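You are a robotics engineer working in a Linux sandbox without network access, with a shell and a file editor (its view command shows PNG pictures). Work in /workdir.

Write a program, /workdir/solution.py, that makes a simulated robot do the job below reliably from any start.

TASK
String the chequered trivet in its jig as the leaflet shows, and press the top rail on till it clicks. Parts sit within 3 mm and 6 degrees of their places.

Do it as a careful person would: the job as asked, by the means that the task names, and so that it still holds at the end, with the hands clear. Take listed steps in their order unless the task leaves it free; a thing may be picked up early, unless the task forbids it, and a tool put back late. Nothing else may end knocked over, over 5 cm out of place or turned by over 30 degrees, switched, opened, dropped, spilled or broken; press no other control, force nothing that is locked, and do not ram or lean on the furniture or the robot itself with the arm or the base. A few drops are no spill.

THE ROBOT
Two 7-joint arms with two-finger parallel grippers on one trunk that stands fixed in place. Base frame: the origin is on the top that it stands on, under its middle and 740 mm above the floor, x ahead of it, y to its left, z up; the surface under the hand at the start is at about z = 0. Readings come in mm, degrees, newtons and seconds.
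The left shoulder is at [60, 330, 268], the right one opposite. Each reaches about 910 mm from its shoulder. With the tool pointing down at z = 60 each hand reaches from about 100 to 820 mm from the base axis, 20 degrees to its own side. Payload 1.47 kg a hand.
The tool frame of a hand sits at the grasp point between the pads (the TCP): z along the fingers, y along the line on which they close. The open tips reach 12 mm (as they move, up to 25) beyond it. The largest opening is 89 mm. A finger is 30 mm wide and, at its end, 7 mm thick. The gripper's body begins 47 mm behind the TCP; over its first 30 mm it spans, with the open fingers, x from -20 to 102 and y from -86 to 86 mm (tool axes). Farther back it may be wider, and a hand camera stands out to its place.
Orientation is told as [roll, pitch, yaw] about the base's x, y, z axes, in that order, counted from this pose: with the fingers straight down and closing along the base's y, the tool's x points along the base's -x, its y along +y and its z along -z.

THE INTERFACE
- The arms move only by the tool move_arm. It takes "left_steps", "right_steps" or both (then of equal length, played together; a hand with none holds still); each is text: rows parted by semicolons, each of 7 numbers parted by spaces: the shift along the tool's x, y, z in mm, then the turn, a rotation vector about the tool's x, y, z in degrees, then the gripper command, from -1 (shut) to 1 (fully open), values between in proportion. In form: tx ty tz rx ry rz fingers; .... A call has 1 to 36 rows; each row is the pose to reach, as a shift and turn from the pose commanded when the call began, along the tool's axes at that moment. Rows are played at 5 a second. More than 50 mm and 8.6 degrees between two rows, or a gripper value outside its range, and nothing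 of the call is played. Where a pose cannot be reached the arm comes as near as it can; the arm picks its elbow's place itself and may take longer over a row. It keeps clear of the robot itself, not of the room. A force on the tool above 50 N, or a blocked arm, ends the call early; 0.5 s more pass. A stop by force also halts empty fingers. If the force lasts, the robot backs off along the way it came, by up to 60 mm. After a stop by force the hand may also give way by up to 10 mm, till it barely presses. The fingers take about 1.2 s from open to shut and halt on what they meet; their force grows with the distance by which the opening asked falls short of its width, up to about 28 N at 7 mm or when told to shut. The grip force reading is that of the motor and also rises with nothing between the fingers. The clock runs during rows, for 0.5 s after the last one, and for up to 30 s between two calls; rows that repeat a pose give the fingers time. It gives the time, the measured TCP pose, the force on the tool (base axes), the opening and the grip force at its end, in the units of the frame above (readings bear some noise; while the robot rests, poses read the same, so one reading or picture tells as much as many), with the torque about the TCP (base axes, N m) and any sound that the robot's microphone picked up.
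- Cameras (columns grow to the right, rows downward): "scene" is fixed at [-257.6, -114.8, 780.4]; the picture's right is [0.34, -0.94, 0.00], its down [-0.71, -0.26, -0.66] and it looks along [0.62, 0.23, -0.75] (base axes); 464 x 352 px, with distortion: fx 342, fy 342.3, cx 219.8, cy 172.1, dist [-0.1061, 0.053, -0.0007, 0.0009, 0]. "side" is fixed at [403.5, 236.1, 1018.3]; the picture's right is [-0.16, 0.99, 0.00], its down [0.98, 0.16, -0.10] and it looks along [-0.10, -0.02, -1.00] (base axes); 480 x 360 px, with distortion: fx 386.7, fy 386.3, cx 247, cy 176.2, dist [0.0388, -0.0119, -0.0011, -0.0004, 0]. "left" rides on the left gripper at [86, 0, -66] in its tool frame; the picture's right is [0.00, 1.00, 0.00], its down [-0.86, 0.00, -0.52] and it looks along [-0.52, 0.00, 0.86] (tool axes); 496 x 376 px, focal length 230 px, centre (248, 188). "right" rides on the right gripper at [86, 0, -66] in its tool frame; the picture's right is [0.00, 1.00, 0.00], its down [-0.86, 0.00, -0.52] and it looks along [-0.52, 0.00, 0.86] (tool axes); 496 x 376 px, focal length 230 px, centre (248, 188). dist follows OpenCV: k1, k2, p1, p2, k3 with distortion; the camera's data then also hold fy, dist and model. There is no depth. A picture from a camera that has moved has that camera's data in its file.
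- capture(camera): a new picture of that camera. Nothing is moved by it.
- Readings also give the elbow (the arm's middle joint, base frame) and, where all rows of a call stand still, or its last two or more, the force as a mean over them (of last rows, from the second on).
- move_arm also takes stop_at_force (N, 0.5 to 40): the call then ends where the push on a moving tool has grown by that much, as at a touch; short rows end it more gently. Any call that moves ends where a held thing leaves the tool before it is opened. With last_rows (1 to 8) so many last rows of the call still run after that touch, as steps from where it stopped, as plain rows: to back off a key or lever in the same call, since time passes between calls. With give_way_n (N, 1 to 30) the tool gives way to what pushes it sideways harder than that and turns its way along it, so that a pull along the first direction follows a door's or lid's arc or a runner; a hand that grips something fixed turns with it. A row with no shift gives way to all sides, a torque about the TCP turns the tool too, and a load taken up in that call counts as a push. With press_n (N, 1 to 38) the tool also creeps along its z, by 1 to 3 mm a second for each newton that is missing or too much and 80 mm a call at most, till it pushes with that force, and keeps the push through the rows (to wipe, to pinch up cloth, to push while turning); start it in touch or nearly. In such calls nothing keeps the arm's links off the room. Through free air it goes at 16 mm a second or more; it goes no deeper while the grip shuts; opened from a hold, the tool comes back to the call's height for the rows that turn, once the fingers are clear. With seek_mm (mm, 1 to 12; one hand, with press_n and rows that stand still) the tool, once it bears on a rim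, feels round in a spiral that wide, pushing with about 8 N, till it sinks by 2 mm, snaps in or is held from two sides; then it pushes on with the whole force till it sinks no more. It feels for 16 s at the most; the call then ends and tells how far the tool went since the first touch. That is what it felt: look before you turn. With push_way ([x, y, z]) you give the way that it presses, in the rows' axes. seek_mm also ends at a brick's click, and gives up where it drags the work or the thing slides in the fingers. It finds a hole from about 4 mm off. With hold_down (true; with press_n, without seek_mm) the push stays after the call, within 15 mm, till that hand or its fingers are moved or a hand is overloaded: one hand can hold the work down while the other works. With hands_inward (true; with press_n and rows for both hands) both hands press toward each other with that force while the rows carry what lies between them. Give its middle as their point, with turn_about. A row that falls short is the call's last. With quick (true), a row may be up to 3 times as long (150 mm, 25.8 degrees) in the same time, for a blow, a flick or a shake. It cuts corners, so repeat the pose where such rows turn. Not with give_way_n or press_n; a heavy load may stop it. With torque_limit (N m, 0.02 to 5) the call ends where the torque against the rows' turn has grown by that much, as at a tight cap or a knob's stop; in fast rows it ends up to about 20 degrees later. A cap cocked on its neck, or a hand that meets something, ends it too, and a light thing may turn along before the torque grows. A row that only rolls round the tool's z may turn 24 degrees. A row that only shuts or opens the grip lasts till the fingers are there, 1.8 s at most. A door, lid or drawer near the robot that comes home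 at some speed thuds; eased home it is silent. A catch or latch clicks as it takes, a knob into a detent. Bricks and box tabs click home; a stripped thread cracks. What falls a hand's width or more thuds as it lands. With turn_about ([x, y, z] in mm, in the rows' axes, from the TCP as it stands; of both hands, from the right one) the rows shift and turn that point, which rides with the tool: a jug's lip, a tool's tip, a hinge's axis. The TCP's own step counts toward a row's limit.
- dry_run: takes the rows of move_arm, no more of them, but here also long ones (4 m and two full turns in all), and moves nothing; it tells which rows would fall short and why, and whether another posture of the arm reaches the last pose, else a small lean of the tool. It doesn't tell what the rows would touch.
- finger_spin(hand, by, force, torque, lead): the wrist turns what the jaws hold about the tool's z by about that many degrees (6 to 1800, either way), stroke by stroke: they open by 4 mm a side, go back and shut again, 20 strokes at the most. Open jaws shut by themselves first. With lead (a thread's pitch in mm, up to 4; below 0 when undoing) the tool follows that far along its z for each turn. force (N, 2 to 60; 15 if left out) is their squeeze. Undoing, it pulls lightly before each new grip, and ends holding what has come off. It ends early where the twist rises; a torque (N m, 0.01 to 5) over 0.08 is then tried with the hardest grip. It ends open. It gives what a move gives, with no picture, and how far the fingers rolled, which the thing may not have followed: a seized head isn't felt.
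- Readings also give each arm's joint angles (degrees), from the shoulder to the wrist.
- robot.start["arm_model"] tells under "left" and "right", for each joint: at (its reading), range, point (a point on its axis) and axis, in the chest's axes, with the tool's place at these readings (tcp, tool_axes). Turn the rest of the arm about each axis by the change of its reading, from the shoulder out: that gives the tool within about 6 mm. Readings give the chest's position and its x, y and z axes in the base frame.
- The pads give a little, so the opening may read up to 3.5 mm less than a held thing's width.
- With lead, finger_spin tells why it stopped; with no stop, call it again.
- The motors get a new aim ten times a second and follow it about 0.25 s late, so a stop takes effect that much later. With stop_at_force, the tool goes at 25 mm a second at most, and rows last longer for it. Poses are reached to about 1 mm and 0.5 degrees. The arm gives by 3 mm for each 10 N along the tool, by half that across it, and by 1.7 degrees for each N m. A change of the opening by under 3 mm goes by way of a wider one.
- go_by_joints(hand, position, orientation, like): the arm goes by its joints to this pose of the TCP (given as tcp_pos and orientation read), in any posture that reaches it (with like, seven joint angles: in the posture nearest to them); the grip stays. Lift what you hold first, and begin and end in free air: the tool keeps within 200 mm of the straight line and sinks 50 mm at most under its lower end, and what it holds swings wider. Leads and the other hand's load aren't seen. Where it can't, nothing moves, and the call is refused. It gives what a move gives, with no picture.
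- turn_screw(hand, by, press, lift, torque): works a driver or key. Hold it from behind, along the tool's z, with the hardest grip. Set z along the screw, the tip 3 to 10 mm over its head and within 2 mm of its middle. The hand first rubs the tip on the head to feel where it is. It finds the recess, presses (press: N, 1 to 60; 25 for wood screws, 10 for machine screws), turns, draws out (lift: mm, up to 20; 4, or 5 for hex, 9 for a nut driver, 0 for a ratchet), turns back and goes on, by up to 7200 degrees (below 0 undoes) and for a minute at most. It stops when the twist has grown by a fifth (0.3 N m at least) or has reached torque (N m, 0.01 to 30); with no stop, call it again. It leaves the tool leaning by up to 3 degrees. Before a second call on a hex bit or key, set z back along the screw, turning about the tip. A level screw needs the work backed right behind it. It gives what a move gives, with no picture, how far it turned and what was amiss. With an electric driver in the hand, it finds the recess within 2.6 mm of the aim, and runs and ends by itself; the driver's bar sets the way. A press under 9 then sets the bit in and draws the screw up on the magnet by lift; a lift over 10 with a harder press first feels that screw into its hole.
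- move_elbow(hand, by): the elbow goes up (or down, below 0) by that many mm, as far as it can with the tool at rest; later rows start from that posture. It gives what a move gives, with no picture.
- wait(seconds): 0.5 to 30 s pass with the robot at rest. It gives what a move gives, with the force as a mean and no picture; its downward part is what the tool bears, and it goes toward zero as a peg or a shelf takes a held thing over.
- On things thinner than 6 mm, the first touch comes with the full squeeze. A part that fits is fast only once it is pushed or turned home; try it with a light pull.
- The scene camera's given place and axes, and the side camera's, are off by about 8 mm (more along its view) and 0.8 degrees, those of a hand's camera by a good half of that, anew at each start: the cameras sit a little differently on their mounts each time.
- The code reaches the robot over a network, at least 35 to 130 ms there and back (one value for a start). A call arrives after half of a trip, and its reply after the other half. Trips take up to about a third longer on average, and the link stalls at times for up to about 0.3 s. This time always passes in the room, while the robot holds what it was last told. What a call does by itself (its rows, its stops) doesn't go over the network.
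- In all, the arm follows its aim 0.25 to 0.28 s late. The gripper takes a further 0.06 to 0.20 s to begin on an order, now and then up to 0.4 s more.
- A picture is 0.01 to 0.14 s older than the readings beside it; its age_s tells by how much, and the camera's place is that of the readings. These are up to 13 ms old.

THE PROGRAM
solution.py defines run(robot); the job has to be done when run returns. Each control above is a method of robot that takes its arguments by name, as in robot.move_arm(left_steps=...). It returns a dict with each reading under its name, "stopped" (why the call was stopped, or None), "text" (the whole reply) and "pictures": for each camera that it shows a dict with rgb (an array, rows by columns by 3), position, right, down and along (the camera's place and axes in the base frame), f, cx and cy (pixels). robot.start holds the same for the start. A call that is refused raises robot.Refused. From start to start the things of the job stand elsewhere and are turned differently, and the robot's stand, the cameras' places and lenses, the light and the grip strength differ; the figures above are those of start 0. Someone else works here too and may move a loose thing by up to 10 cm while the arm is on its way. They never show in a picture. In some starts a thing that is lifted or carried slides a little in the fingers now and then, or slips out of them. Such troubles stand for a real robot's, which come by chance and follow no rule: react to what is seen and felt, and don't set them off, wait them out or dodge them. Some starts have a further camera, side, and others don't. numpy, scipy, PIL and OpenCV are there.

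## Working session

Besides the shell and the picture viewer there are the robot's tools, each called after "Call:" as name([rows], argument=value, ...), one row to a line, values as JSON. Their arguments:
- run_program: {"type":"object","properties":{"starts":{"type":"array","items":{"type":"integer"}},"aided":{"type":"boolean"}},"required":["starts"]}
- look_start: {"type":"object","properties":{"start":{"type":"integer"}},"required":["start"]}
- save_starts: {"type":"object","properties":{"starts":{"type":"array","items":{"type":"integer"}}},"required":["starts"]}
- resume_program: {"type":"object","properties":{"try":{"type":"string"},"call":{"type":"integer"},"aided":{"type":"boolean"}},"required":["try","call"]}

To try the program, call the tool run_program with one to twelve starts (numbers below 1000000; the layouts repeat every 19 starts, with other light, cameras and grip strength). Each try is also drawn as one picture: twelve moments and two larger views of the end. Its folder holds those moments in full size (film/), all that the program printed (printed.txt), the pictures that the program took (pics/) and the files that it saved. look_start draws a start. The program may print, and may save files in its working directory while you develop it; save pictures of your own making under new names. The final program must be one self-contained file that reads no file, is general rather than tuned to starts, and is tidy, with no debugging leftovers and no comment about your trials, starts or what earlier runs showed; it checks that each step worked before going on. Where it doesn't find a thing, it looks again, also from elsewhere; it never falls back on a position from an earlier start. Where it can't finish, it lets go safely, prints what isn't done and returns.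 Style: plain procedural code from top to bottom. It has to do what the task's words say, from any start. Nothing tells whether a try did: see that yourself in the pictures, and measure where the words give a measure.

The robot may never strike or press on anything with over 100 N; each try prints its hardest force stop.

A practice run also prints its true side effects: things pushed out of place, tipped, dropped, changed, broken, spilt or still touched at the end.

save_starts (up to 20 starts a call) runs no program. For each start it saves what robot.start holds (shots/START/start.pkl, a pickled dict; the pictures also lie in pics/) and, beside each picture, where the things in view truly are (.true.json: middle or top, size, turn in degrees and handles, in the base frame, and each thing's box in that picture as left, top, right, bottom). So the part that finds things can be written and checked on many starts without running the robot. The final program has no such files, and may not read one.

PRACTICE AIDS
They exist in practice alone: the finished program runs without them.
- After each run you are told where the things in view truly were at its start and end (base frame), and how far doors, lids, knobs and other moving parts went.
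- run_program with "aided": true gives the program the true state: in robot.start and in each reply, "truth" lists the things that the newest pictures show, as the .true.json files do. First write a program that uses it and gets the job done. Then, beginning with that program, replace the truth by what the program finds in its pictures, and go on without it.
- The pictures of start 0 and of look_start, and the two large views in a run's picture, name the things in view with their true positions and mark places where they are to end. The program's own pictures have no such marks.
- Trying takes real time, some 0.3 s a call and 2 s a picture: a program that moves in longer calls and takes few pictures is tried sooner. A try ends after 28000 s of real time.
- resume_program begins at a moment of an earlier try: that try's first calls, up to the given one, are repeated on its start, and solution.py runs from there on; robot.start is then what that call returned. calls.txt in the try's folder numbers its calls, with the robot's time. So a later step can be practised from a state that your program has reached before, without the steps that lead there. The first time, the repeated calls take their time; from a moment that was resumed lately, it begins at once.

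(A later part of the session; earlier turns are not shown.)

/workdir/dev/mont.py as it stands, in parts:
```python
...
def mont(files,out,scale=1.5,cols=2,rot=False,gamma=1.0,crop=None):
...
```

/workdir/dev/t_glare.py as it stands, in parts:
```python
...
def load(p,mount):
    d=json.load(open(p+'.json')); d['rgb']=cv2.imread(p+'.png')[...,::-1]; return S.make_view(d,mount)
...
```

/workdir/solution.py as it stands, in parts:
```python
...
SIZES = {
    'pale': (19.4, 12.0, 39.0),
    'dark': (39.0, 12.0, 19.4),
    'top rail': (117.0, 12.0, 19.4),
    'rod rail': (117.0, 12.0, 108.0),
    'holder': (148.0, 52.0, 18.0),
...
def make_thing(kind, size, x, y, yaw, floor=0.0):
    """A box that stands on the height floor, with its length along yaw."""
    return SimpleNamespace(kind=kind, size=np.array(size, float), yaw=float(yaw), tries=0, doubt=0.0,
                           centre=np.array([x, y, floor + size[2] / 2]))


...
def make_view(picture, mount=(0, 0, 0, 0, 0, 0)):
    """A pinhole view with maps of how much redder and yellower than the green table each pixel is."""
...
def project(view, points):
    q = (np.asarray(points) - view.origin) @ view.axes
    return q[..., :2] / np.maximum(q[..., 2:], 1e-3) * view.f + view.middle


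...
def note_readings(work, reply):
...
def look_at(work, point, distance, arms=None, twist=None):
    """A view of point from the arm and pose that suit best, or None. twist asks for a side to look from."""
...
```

View /workdir/runs/037_start224/film.png

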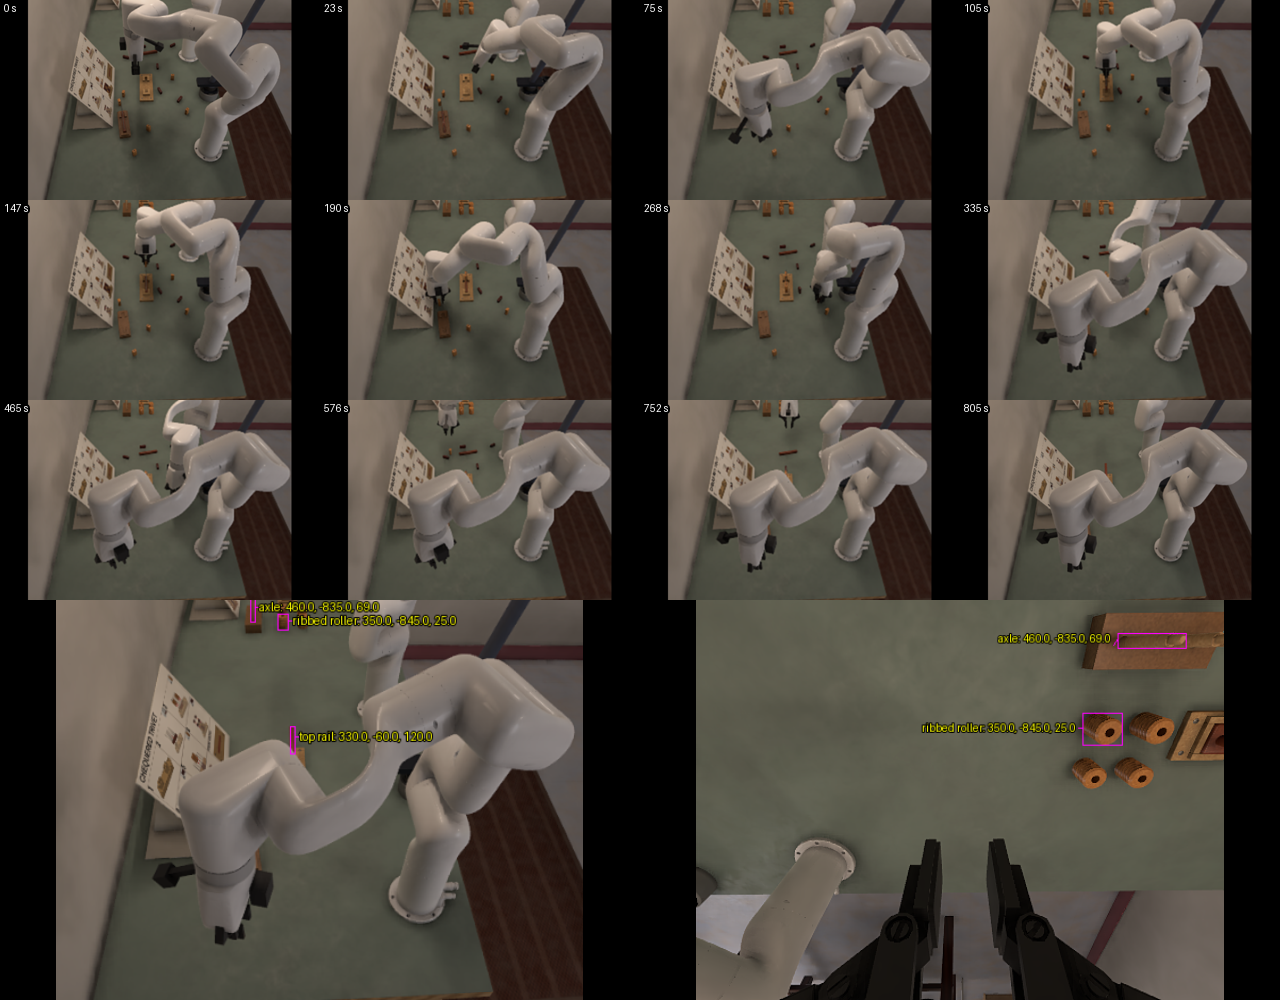

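Call:
run_program(starts=[228,229,230,231,232,233,234])

```text
start 228: the program ran to its end; ended at 524 s after 368 calls; force stops 0; side effects: none; picture: runs/038_start228/film.png
truly, at the start (base frame, mm): rod rail middle [523.0, 174.0, 72.0], turned -153.0 degrees; large pale block middle [454.0, 321.0, 19.0], turned -6.0 degrees; large dark block middle [356.0, -28.0, 10.0], turned -130.0 degrees; large pale block middle [389.0, 95.0, 19.0], turned -141.0 degrees; large dark block middle [233.0, -36.0, 10.0], turned 100.0 degrees; large pale block middle [447.0, 224.0, 19.0], turned 42.0 degrees; large dark block middle [328.0, -114.0, 10.0], turned 151.0 degrees; large pale block middle [250.0, 159.0, 19.0], turned 19.0 degrees; large dark block middle [120.0, -119.0, 10.0], turned -163.0 degrees; large pale block middle [350.0, 367.0, 19.0], turned 83.0 degrees; large dark block middle [326.0, 256.0, 10.0], turned -87.0 degrees; large pale block middle [612.0, 308.0, 19.0], turned 83.0 degrees; large dark block middle [255.0, 26.0, 10.0], turned 153.0 degrees; top rail middle [-2.0, 129.0, 10.0], turned 38.0 degrees; trivet leaflet middle [595.0, 14.0, 133.0], turned -134.0 degrees; rail holder middle [523.0, 174.0, 13.0], turned -153.0 degrees
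truly, at the end (base frame, mm): rod rail middle [332.0, 148.0, 68.0], turned -135.0 degrees; large pale block middle [353.0, 170.0, 52.0], turned 45.0 degrees; large dark block middle [305.0, 121.0, 81.0], turned -135.0 degrees; large pale block middle [298.0, 114.0, 52.0], turned -135.0 degrees; large dark block middle [304.0, 120.0, 100.0], turned 45.0 degrees; large pale block middle [367.0, 183.0, 52.0], turned 45.0 degrees; large dark block middle [360.0, 176.0, 81.0], turned -135.0 degrees; large pale block middle [312.0, 128.0, 52.0], turned -134.0 degrees; large dark block middle [359.0, 176.0, 100.0], turned -135.0 degrees; large pale block middle [325.0, 142.0, 91.0], turned 45.0 degrees; large dark block middle [332.0, 149.0, 43.0], turned -135.0 degrees; large pale block middle [339.0, 155.0, 91.0], turned 45.0 degrees; large dark block middle [333.0, 149.0, 62.0], turned -135.0 degrees; top rail middle [332.0, 148.0, 120.0], turned 45.0 degrees; trivet leaflet middle [595.0, 14.0, 133.0], turned -134.0 degrees
Trying again, as the part slipped out of the fingers.
The trivet is strung and the top rail has clicked.

start 229: the program ran to its end; ended at 536 s after 362 calls; force stops 0; side effects: none; picture: runs/038_start229/film.png
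truly, at the start (base frame, mm): rod rail middle [416.0, 228.0, 72.0], turned -79.0 degrees; large pale block middle [157.0, 79.0, 19.0], turned 72.0 degrees; large dark block middle [258.0, -64.0, 10.0], turned -67.0 degrees; large pale block middle [253.0, -11.0, 19.0], turned -161.0 degrees; large dark block middle [156.0, -284.0, 10.0], turned 36.0 degrees; large pale block middle [347.0, 148.0, 19.0], turned -67.0 degrees; large dark block middle [390.0, -152.0, 10.0], turned 168.0 degrees; large pale block middle [195.0, 113.0, 19.0], turned -8.0 degrees; large dark block middle [429.0, -15.0, 10.0], turned -15.0 degrees; large pale block middle [180.0, 12.0, 19.0], turned -72.0 degrees; large dark block middle [135.0, -80.0, 10.0], turned 5.0 degrees; large pale block middle [262.0, 86.0, 19.0], turned -172.0 degrees; large dark block middle [411.0, -209.0, 10.0], turned -60.0 degrees; top rail middle [427.0, -378.0, 10.0], turned 71.0 degrees; rail holder middle [416.0, 228.0, 13.0], turned -79.0 degrees; trivet leaflet middle [592.0, -34.0, 133.0], turned -90.0 degrees
truly, at the end (base frame, mm): rod rail middle [330.0, -10.0, 68.0], turned -90.0 degrees; large pale block middle [330.0, -1.0, 91.0], turned 90.0 degrees; large dark block middle [330.0, -10.0, 43.0], turned -90.0 degrees; large pale block middle [330.0, -58.0, 52.0], turned -90.0 degrees; large dark block middle [330.0, 29.0, 100.0], turned 90.0 degrees; large pale block middle [330.0, 19.0, 52.0], turned -90.0 degrees; large dark block middle [330.0, -10.0, 62.0], turned 90.0 degrees; large pale block middle [330.0, -20.0, 91.0], turned -90.0 degrees; large dark block middle [330.0, -49.0, 81.0], turned -90.0 degrees; large pale block middle [330.0, 38.0, 52.0], turned -90.0 degrees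; large dark block middle [330.0, 29.0, 81.0], turned -90.0 degrees; large pale block middle [330.0, -39.0, 52.0], turned 90.0 degrees; large dark block middle [330.0, -49.0, 100.0], turned 90.0 degrees; top rail middle [330.0, -10.0, 120.0], turned 90.0 degrees; axle middle [460.0, -785.0, 69.0], turned -90.0 degrees; axle middle [460.0, -830.0, 69.0], turned -90.0 degrees
The trivet is strung and the top rail has clicked.

start 230: the program ran to its end; ended at 560 s after 386 calls; force stops 0; side effects: none; picture: runs/038_start230/film.png
truly, at the start (base frame, mm): rod rail middle [431.0, 191.0, 72.0], turned -88.0 degrees; large pale block middle [445.0, -56.0, 19.0], turned 54.0 degrees; large dark block middle [455.0, -168.0, 10.0], turned 132.0 degrees; large pale block middle [109.0, 180.0, 19.0], turned -101.0 degrees; large dark block middle [441.0, -111.0, 10.0], turned -105.0 degrees; large pale block middle [364.0, 106.0, 19.0], turned -63.0 degrees; large dark block middle [487.0, -251.0, 10.0], turned 50.0 degrees; large pale block middle [434.0, 307.0, 19.0], turned 108.0 degrees; large dark block middle [177.0, -92.0, 10.0], turned -89.0 degrees; large pale block middle [332.0, 174.0, 19.0], turned 156.0 degrees; large dark block middle [334.0, -215.0, 10.0], turned -68.0 degrees; large pale block middle [427.0, 85.0, 19.0], turned -15.0 degrees; large dark block middle [234.0, -268.0, 10.0], turned 86.0 degrees; top rail middle [411.0, -327.0, 10.0], turned -93.0 degrees; rail holder middle [431.0, 191.0, 13.0], turned -88.0 degrees; trivet leaflet middle [608.0, 2.0, 133.0], turned -92.0 degrees
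truly, at the end (base frame, mm): rod rail middle [330.0, -10.0, 68.0], turned 90.0 degrees; large pale block middle [329.0, -39.0, 52.0], turned 90.0 degrees; large dark block middle [329.0, -49.0, 81.0], turned 90.0 degrees; large pale block middle [329.0, 19.0, 52.0], turned -90.0 degrees; large dark block middle [330.0, -10.0, 43.0], turned -90.0 degrees; large pale block middle [330.0, -1.0, 91.0], turned -90.0 degrees; large dark block middle [330.0, -10.0, 62.0], turned -90.0 degrees; large pale block middle [329.0, 39.0, 52.0], turned 90.0 degrees; large dark block middle [329.0, -49.0, 100.0], turned -90.0 degrees; large pale block middle [329.0, -58.0, 52.0], turned -90.0 degrees; large dark block middle [329.0, 29.0, 81.0], turned 90.0 degrees; top rail middle [330.0, -10.0, 120.0], turned -90.0 degrees; axle middle [460.0, -785.0, 69.0], turned -90.0 degrees; axle middle [460.0, -830.0, 69.0], turned -90.0 degrees; ribbed roller middle [350.0, -795.0, 25.0], turned -90.0 degrees; ribbed roller middle [275.0, -795.0, 25.0], turned -90.0 degrees
Trying again, as the part slipped out of the fingers.
The trivet is strung and the top rail has clicked.

start 231: the program ran to its end; ended at 589 s after 406 calls; force stops 0; side effects: none; picture: runs/038_start231/film.png
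truly, at the start (base frame, mm): rod rail middle [398.0, 356.0, 72.0], turned -103.0 degrees; large pale block middle [206.0, 160.0, 19.0], turned -18.0 degrees; large dark block middle [199.0, -64.0, 10.0], turned 70.0 degrees; large pale block middle [268.0, 235.0, 19.0], turned -8.0 degrees; large dark block middle [444.0, 174.0, 10.0], turned 66.0 degrees; large pale block middle [414.0, 229.0, 19.0], turned -24.0 degrees; large dark block middle [242.0, 75.0, 10.0], turned -66.0 degrees; large pale block middle [343.0, 201.0, 19.0], turned -102.0 degrees; large dark block middle [135.0, 15.0, 10.0], turned 2.0 degrees; large pale block middle [423.0, 19.0, 19.0], turned 168.0 degrees; large dark block middle [208.0, -301.0, 10.0], turned -99.0 degrees; large pale block middle [398.0, 107.0, 19.0], turned 55.0 degrees; large dark block middle [466.0, 72.0, 10.0], turned 129.0 degrees; top rail middle [375.0, -250.0, 10.0], turned 8.0 degrees; rail holder middle [398.0, 356.0, 13.0], turned -103.0 degrees; trivet leaflet middle [620.0, 86.0, 133.0], turned -89.0 degrees
truly, at the end (base frame, mm): rod rail middle [330.0, 90.0, 68.0], turned -90.0 degrees; large pale block middle [329.0, 139.0, 52.0], turned 90.0 degrees; large dark block middle [329.0, 52.0, 100.0], turned 90.0 degrees; large pale block middle [329.0, 120.0, 52.0], turned -90.0 degrees; large dark block middle [329.0, 51.0, 81.0], turned -90.0 degrees; large pale block middle [330.0, 81.0, 91.0], turned -90.0 degrees; large dark block middle [330.0, 91.0, 43.0], turned -90.0 degrees; large pale block middle [329.0, 100.0, 91.0], turned -90.0 degrees; large dark block middle [329.0, 129.0, 81.0], turned -90.0 degrees; large pale block middle [329.0, 61.0, 52.0], turned 90.0 degrees; large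 dark block middle [329.0, 130.0, 100.0], turned -90.0 degrees; large pale block middle [329.0, 42.0, 52.0], turned -89.0 degrees; large dark block middle [330.0, 91.0, 62.0], turned 91.0 degrees; top rail middle [330.0, 90.0, 120.0], turned 90.0 degrees; axle middle [460.0, -685.0, 69.0], turned -90.0 degrees; axle middle [460.0, -730.0, 69.0], turned -90.0 degrees
The trivet is strung and the top rail has clicked.

start 232: the program ran to its end; ended at 527 s after 339 calls; force stops 0; side effects: none; picture: runs/038_start232/film.png
truly, at the start (base frame, mm): rod rail middle [329.0, 171.0, 72.0], turned -112.0 degrees; large pale block middle [119.0, -76.0, 19.0], turned -114.0 degrees; large dark block middle [379.0, -259.0, 10.0], turned -65.0 degrees; large pale block middle [394.0, -74.0, 19.0], turned -38.0 degrees; large dark block middle [214.0, -97.0, 10.0], turned -153.0 degrees; large pale block middle [215.0, 75.0, 19.0], turned -162.0 degrees; large dark block middle [318.0, -244.0, 10.0], turned -175.0 degrees; large pale block middle [242.0, 150.0, 19.0], turned -103.0 degrees; large dark block middle [486.0, -323.0, 10.0], turned -42.0 degrees; large pale block middle [355.0, -71.0, 19.0], turned -164.0 degrees; large dark block middle [362.0, -342.0, 10.0], turned -84.0 degrees; large pale block middle [276.0, 313.0, 19.0], turned 67.0 degrees; large dark block middle [405.0, 9.0, 10.0], turned -18.0 degrees; top rail middle [328.0, -443.0, 10.0], turned -79.0 degrees; trivet leaflet middle [572.0, -22.0, 133.0], turned -91.0 degrees; rail holder middle [329.0, 171.0, 13.0], turned -112.0 degrees
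truly, at the end (base frame, mm): rod rail middle [280.0, -60.0, 68.0], turned -90.0 degrees; large pale block middle [280.0, -12.0, 52.0], turned -90.0 degrees; large dark block middle [280.0, -99.0, 100.0], turned -90.0 degrees; large pale block middle [280.0, -89.0, 52.0], turned 90.0 degrees; large pale block middle [280.0, -31.0, 52.0], turned -90.0 degrees; large dark block middle [279.0, -99.0, 81.0], turned -90.0 degrees; large pale block middle [280.0, -70.0, 91.0], turned -91.0 degrees; large dark block middle [280.0, -21.0, 81.0], turned 90.0 degrees; large pale block middle [279.0, -108.0, 52.0], turned -90.0 degrees; large dark block middle [279.0, -21.0, 100.0], turned -90.0 degrees; large pale block middle [281.0, -51.0, 91.0], turned 90.0 degrees; large dark block middle [280.0, -60.0, 62.0], turned -90.0 degrees; top rail middle [280.0, -60.0, 120.0], turned 90.0 degrees; axle middle [410.0, -835.0, 69.0], turned -90.0 degrees; axle middle [410.0, -880.0, 69.0], turned -90.0 degrees; ribbed roller middle [300.0, -845.0, 25.0], turned -90.0 degrees
The trivet is strung and the top rail has clicked.

start 233: the program ran to its end; ended at 532 s after 361 calls; force stops 0; side effects: none; picture: runs/038_start233/film.png
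truly, at the start (base frame, mm): rod rail middle [452.0, 157.0, 72.0], turned -87.0 degrees; large pale block middle [366.0, 131.0, 19.0], turned 32.0 degrees; large dark block middle [441.0, -361.0, 10.0], turned 6.0 degrees; large pale block middle [314.0, 216.0, 19.0], turned -16.0 degrees; large dark block middle [401.0, -43.0, 10.0], turned 73.0 degrees; large pale block middle [480.0, -45.0, 19.0], turned -73.0 degrees; large dark block middle [419.0, -125.0, 10.0], turned -12.0 degrees; large pale block middle [211.0, -173.0, 19.0], turned 79.0 degrees; large dark block middle [270.0, -288.0, 10.0], turned 5.0 degrees; large pale block middle [467.0, -2.0, 19.0], turned -50.0 degrees; large dark block middle [147.0, -144.0, 10.0], turned -173.0 degrees; large pale block middle [334.0, 289.0, 19.0], turned -157.0 degrees; large dark block middle [212.0, -51.0, 10.0], turned -179.0 degrees; top rail middle [388.0, -317.0, 10.0], turned -176.0 degrees; rail holder middle [452.0, 157.0, 13.0], turned -87.0 degrees; trivet leaflet middle [622.0, -39.0, 133.0], turned -90.0 degrees
truly, at the end (base frame, mm): rod rail middle [330.0, -60.0, 68.0], turned -90.0 degrees; large pale block middle [330.0, -70.0, 91.0], turned 90.0 degrees; large dark block middle [330.0, -22.0, 100.0], turned 90.0 degrees; large pale block middle [330.0, -31.0, 52.0], turned -90.0 degrees; large dark block middle [330.0, -59.0, 43.0], turned 90.0 degrees; large pale block middle [330.0, -11.0, 52.0], turned -90.0 degrees; large dark block middle [330.0, -60.0, 62.0], turned -90.0 degrees; large pale block middle [331.0, -89.0, 52.0], turned 90.0 degrees; large dark block middle [330.0, -21.0, 81.0], turned 90.0 degrees; large pale block middle [331.0, -108.0, 52.0], turned -90.0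 degrees; large dark block middle [330.0, -100.0, 100.0], turned -90.0 degrees; large pale block middle [330.0, -51.0, 91.0], turned 90.0 degrees; large dark block middle [330.0, -100.0, 81.0], turned -90.0 degrees; top rail middle [330.0, -60.0, 120.0], turned -90.0 degrees; axle middle [460.0, -835.0, 69.0], turned -90.0 degrees; ribbed roller middle [350.0, -845.0, 25.0], turned -90.0 degrees
The trivet is strung and the top rail has clicked.

start 234: the program ran to its end; ended at 611 s after 407 calls; force stops 0; side effects: none; picture: runs/038_start234/film.png
truly, at the start (base frame, mm): rod rail middle [386.0, 269.0, 72.0], turned -108.0 degrees; large pale block middle [474.0, 395.0, 19.0], turned -38.0 degrees; large dark block middle [416.0, 71.0, 10.0], turned -39.0 degrees; large pale block middle [248.0, 278.0, 19.0], turned 101.0 degrees; large dark block middle [463.0, 13.0, 10.0], turned 8.0 degrees; large pale block middle [241.0, 172.0, 19.0], turned -145.0 degrees; large dark block middle [280.0, -255.0, 10.0], turned 103.0 degrees; large pale block middle [199.0, 20.0, 19.0], turned 12.0 degrees; large dark block middle [248.0, 67.0, 10.0], turned -131.0 degrees; large pale block middle [208.0, 339.0, 19.0], turned -37.0 degrees; large dark block middle [339.0, -169.0, 10.0], turned 97.0 degrees; large pale block middle [426.0, 395.0, 19.0], turned -138.0 degrees; large dark block middle [470.0, -62.0, 10.0], turned 145.0 degrees; top rail middle [147.0, -190.0, 10.0], turned 8.0 degrees; trivet leaflet middle [607.0, 50.0, 133.0], turned -89.0 degrees; rail holder middle [386.0, 269.0, 13.0], turned -108.0 degrees
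truly, at the end (base frame, mm): rod rail middle [330.0, 40.0, 68.0], turned 90.0 degrees; large pale block middle [330.0, 49.0, 91.0], turned -90.0 degrees; large dark block middle [331.0, 40.0, 62.0], turned -90.0 degrees; large pale block middle [330.0, 69.0, 52.0], turned 90.0 degrees; large dark block middle [330.0, 1.0, 81.0], turned 90.0 degrees; large pale block middle [329.0, 10.0, 52.0], turned -91.0 degrees; large dark block middle [330.0, 79.0, 100.0], turned 90.0 degrees; large pale block middle [330.0, -9.0, 52.0], turned 90.0 degrees; large dark block middle [330.0, 40.0, 43.0], turned -90.0 degrees; large pale block middle [330.0, 89.0, 52.0], turned -90.0 degrees; large dark block middle [330.0, 79.0, 81.0], turned 90.0 degrees; large pale block middle [330.0, 30.0, 91.0], turned 90.0 degrees; large dark block middle [330.0, 1.0, 100.0], turned 90.0 degrees; top rail middle [330.0, 40.0, 120.0], turned 90.0 degrees; axle middle [460.0, -735.0, 69.0], turned -90.0 degrees; axle middle [460.0, -780.0, 69.0], turned -90.0 degrees
Trying again, as the part slipped out of the fingers.
The trivet is strung and the top rail has clicked.
```

```bash
cd /workdir && for s in 230 232; do ls runs/038_start$s/film | tail -4 | tr '\n' ' '; ls runs/038_start$s/pics | grep png | tail -5 | tr '\n' ' '; tail -1 runs/038_start$s/calls.txt; done; python -c "
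import cv2,glob
print(cv2.imread(sorted(glob.glob('runs/038_start230/film/*'))[-1]).shape)"
```

```text
08_299s.png 09_370s.png 10_457s.png 11_560s.png 357_left.png 375_right.png 380_right.png 396_right.png 400_right.png 386 560.2 s move_arm
08_278s.png 09_342s.png 10_424s.png 11_527s.png 315_right.png 331_right.png 334_right.png 349_right.png 352_right.png 339 526.8 s move_arm
(400, 640, 3)
```

View /workdir/runs/038_start230/film.png

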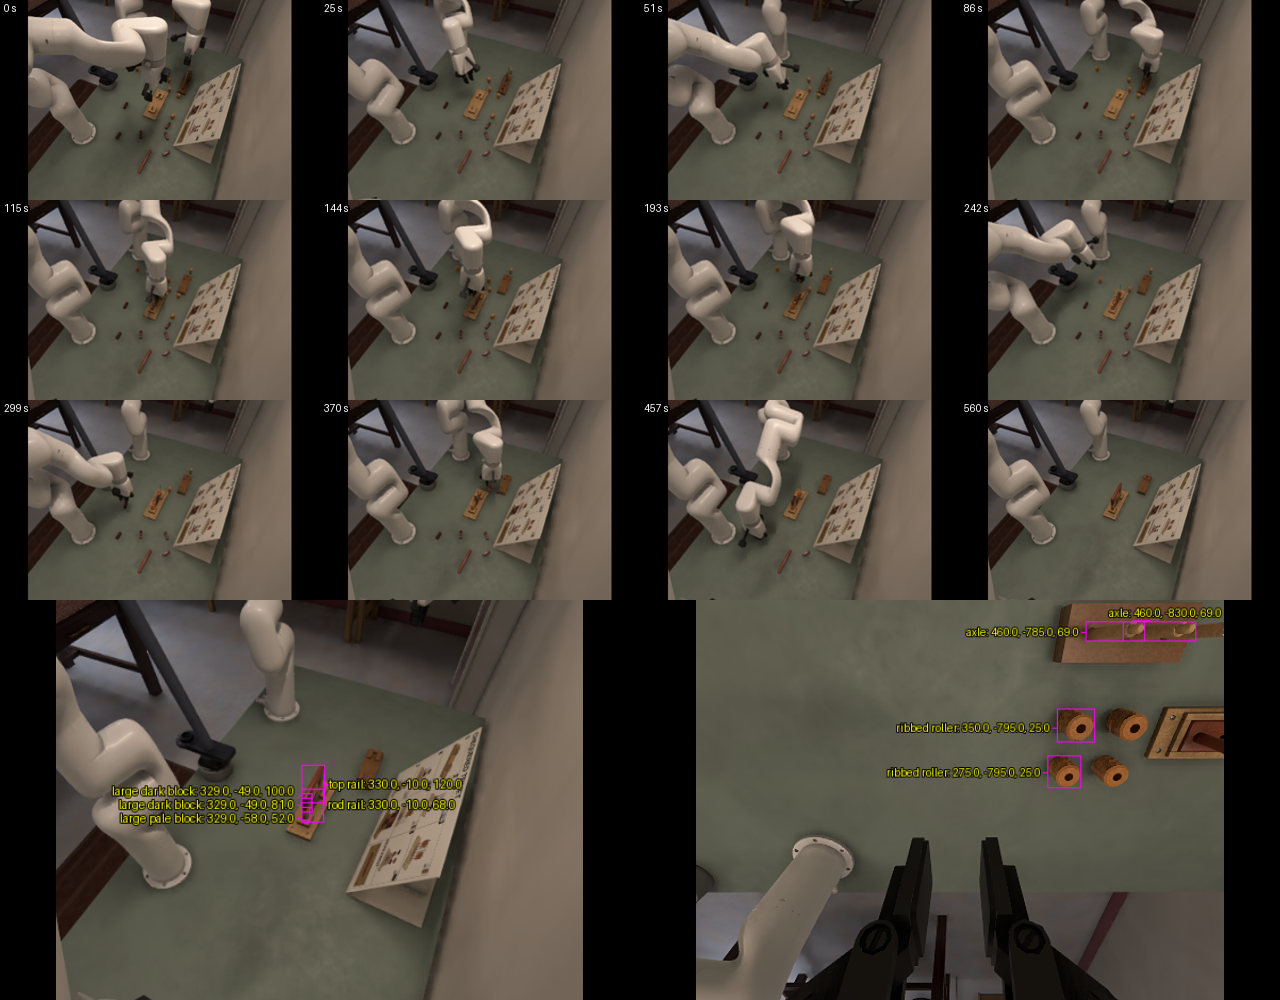

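View /workdir/runs/038_start232/film.png

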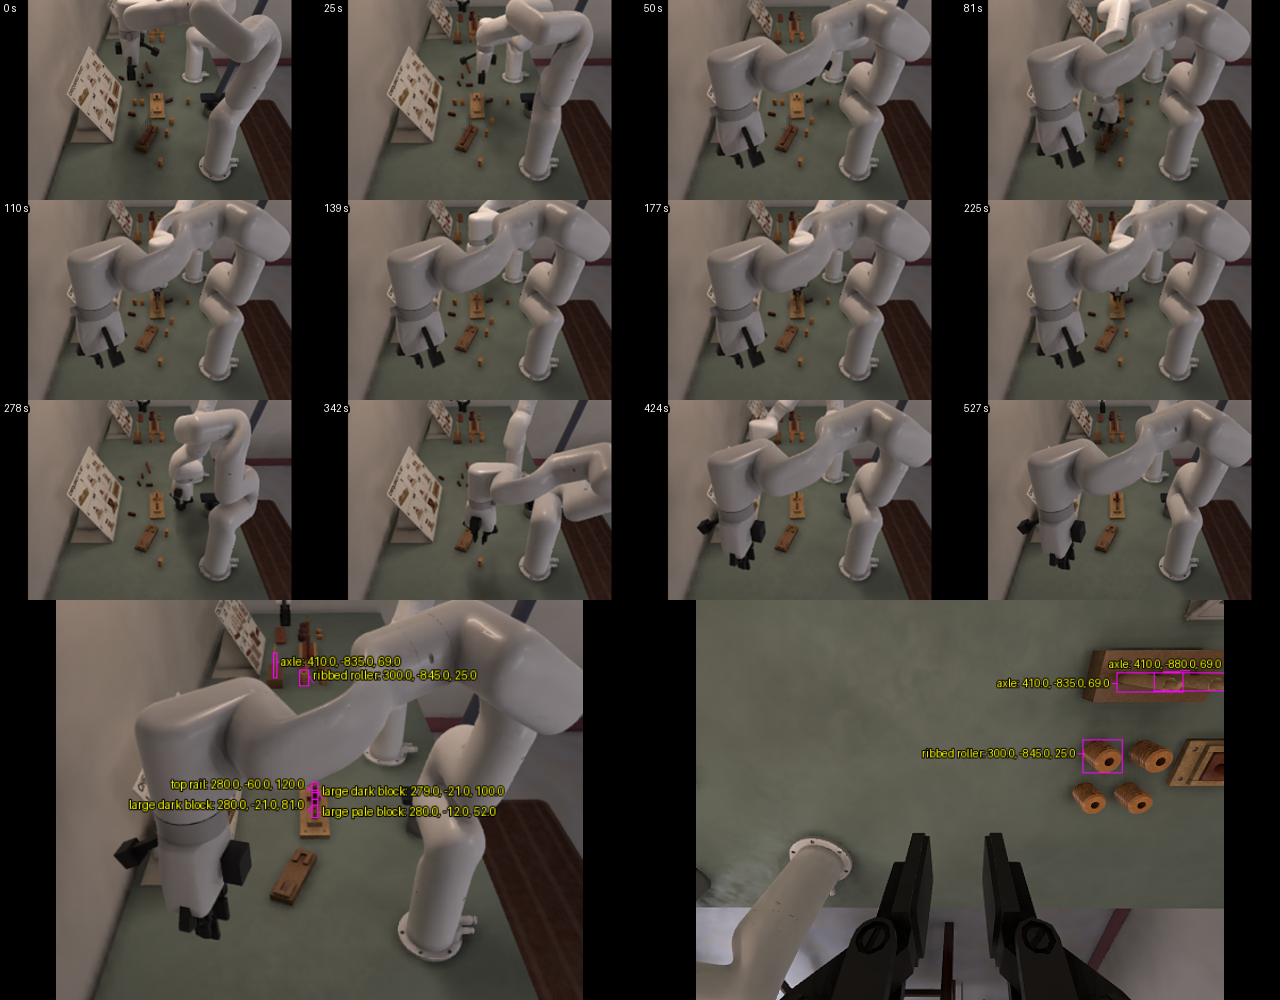

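```bash
cd /workdir && cat > dev/t_end.py <<'X'
import sys,json,glob,cv2,numpy as np
sys.path[:0]=['/workdir','/workdir/dev']
import solution as S
from mont import mont
ims=[]
for s,c in ((230,(330,-10,72)),(232,(280,-60,72))):
    got=[]
    for p in sorted(glob.glob(f'runs/038_start{s}/pics/*_left.png')+glob.glob(f'runs/038_start{s}/pics/*_right.png'))[::-1]:
        d=json.load(open(p[:-3]+'json')); im=cv2.imread(p); d['rgb']=im[...,::-1]; v=S.make_view(d); px=S.project(v,np.array(c,float)).astype(int)
        if 10<px[0]<486 and 10<px[1]<366 and len(got)<4:
            b=cv2.copyMakeBorder(im,80,80,80,80,0)[px[1]:px[1]+160,px[0]:px[0]+160].copy()
            b=cv2.resize(b,None,fx=2.3,fy=2.3,interpolation=cv2.INTER_CUBIC); cv2.putText(b,f'{s} {p.split("/")[-1]}',(4,14),0,.5,(0,255,255),1); got.append(b)
    ims+=got+[np.zeros((368,368,3),np.uint8)]*(4-len(got))
mont(ims,'v/m.png',1,4,gamma=0.7)
X
python dev/t_end.py
```

```text
(no output)
```

View /workdir/v/m.png

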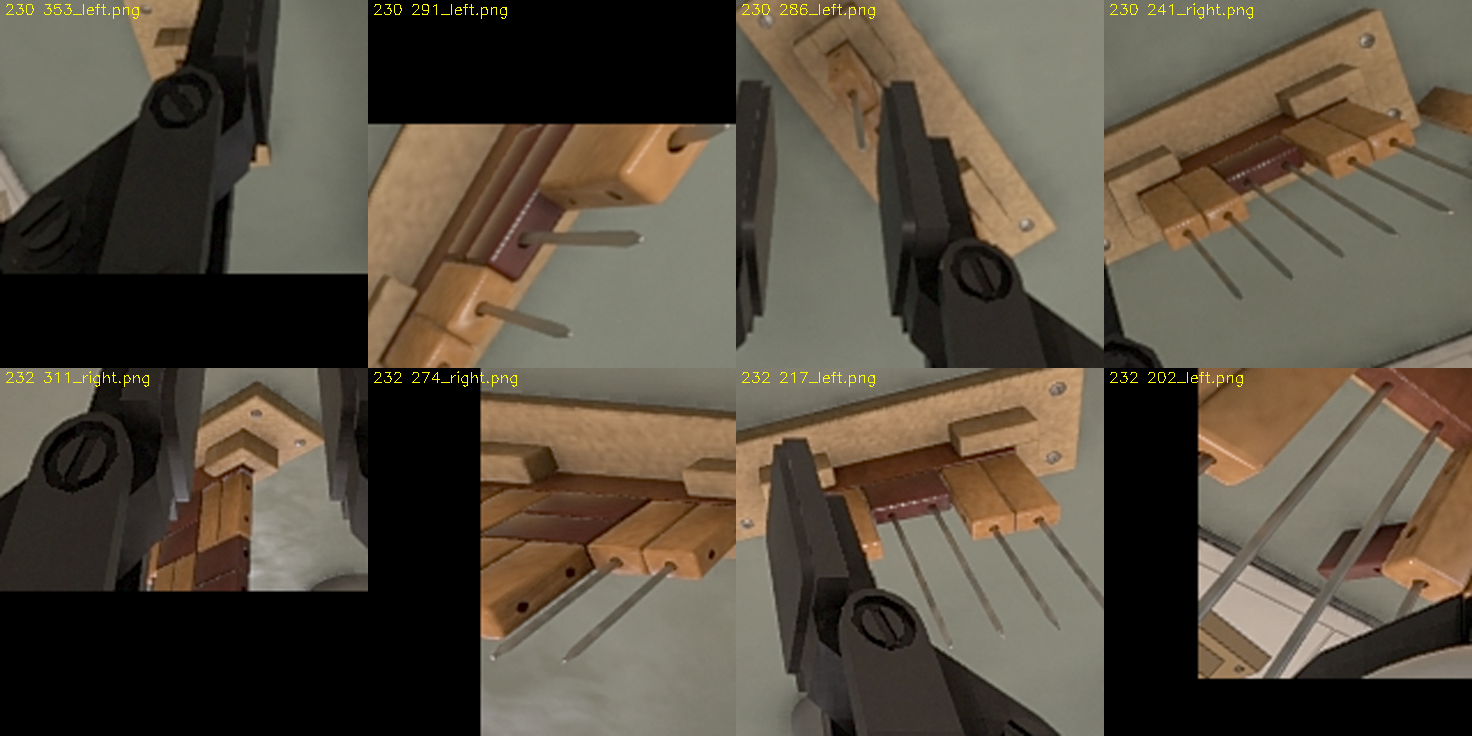

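```bash
cd /workdir && cp bak/final_037.py solution.py && cat >> solution.py <<'X'


def run(robot):
    work = SimpleNamespace(robot=robot, arms=[], jig=make_thing('jig', SIZES['jig'], 330, -10, 90),
                           leaflet=np.array([515.0, 5.0, 268.0]), holder=None, holder_full=False, parts=[],
                           done=14, heard='', lost_at=None, used_places=[], rail_holes=np.zeros(3))
    for name, sense in (('left', -1), ('right', 1)):
        work.arms.append(SimpleNamespace(name=name, gap=24, load=None, width=0, parked=True, mount=np.zeros(6),
                                         wrist_sense=sense))
    note_readings(work, robot.wait(seconds=0.5))
    for arm in work.arms:
        arm.pose = arm.measured
    seen = {}
    for twist in (90, 0):
        look_at(work, np.array([230.0, -10, 60]), 260, [work.arms[1]], twist)
        for t in robot.capture(camera='right')['truth']:
            seen[t['name'], tuple(round(v) for v in t['centre'])] = round(t['yaw'])
    for key in sorted(seen):
        print(key, seen[key])
X
```

```text
(no output)
```

Call:
resume_program(try="runs/038_start230", call=386, aided=true)

```text
start 230: the program ran to its end; ended at 571 s after 22 calls; force stops 0; side effects: none; picture: runs/039_start230/film.png
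truly, at the start (base frame, mm): rod rail middle [431.0, 191.0, 72.0], turned -88.0 degrees; large pale block middle [445.0, -56.0, 19.0], turned 54.0 degrees; large dark block middle [455.0, -168.0, 10.0], turned 132.0 degrees; large pale block middle [109.0, 180.0, 19.0], turned -101.0 degrees; large dark block middle [441.0, -111.0, 10.0], turned -105.0 degrees; large pale block middle [364.0, 106.0, 19.0], turned -63.0 degrees; large dark block middle [487.0, -251.0, 10.0], turned 50.0 degrees; large pale block middle [434.0, 307.0, 19.0], turned 108.0 degrees; large dark block middle [177.0, -92.0, 10.0], turned -89.0 degrees; large pale block middle [332.0, 174.0, 19.0], turned 156.0 degrees; large dark block middle [334.0, -215.0, 10.0], turned -68.0 degrees; large pale block middle [427.0, 85.0, 19.0], turned -15.0 degrees; large dark block middle [234.0, -268.0, 10.0], turned 86.0 degrees; top rail middle [411.0, -327.0, 10.0], turned -93.0 degrees; rail holder middle [431.0, 191.0, 13.0], turned -88.0 degrees; trivet leaflet middle [608.0, 2.0, 133.0], turned -92.0 degrees
truly, at the end (base frame, mm): rod rail middle [330.0, -10.0, 68.0], turned 90.0 degrees; large pale block middle [329.0, -39.0, 52.0], turned 90.0 degrees; large dark block middle [329.0, -49.0, 81.0], turned 90.0 degrees; large pale block middle [329.0, 19.0, 52.0], turned -90.0 degrees; large dark block middle [330.0, -10.0, 43.0], turned -90.0 degrees; large pale block middle [330.0, -1.0, 91.0], turned -90.0 degrees; large dark block middle [329.0, 29.0, 100.0], turned -90.0 degrees; large pale block middle [330.0, -20.0, 91.0], turned 90.0 degrees; large dark block middle [330.0, -10.0, 62.0], turned -90.0 degrees; large pale block middle [329.0, 39.0, 52.0], turned 90.0 degrees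; large dark block middle [329.0, -49.0, 100.0], turned -90.0 degrees; large pale block middle [329.0, -58.0, 52.0], turned -90.0 degrees; large dark block middle [329.0, 29.0, 81.0], turned 90.0 degrees; top rail middle [330.0, -10.0, 120.0], turned -90.0 degrees; rail holder middle [431.0, 191.0, 13.0], turned -88.0 degrees; trivet leaflet middle [608.0, 2.0, 133.0], turned -92.0 degrees
('large dark block', (329, -49, 81)) 90
('large dark block', (329, -49, 100)) -90
('large dark block', (329, 29, 81)) 90
('large dark block', (329, 29, 100)) -90
('large dark block', (330, -10, 43)) -90
('large dark block', (330, -10, 62)) -90
('large pale block', (329, -58, 52)) -90
('large pale block', (329, -39, 52)) 90
('large pale block', (329, 19, 52)) -90
('large pale block', (329, 39, 52)) 90
('large pale block', (330, -20, 91)) 90
('large pale block', (330, -1, 91)) -90
('rail holder', (431, 191, 13)) -88
('rod rail', (330, -10, 68)) 90
('top rail', (330, -10, 120)) -90
('trivet leaflet', (608, 2, 133)) -92
```

```bash
cd /workdir && cp bak/final_037.py solution.py && md5sum solution.py runs/038_start234/solution.py runs/037_start216/solution.py && ls runs | tail -2 && ls runs/039*/pics | grep png | tail
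```

```text
d508156dfe9e387e8deef195a38a918b  solution.py
d508156dfe9e387e8deef195a38a918b  runs/038_start234/solution.py
d508156dfe9e387e8deef195a38a918b  runs/037_start216/solution.py
038_start234
039_start230
437_right.png
438_right.png
453_right.png
454_right.png
```

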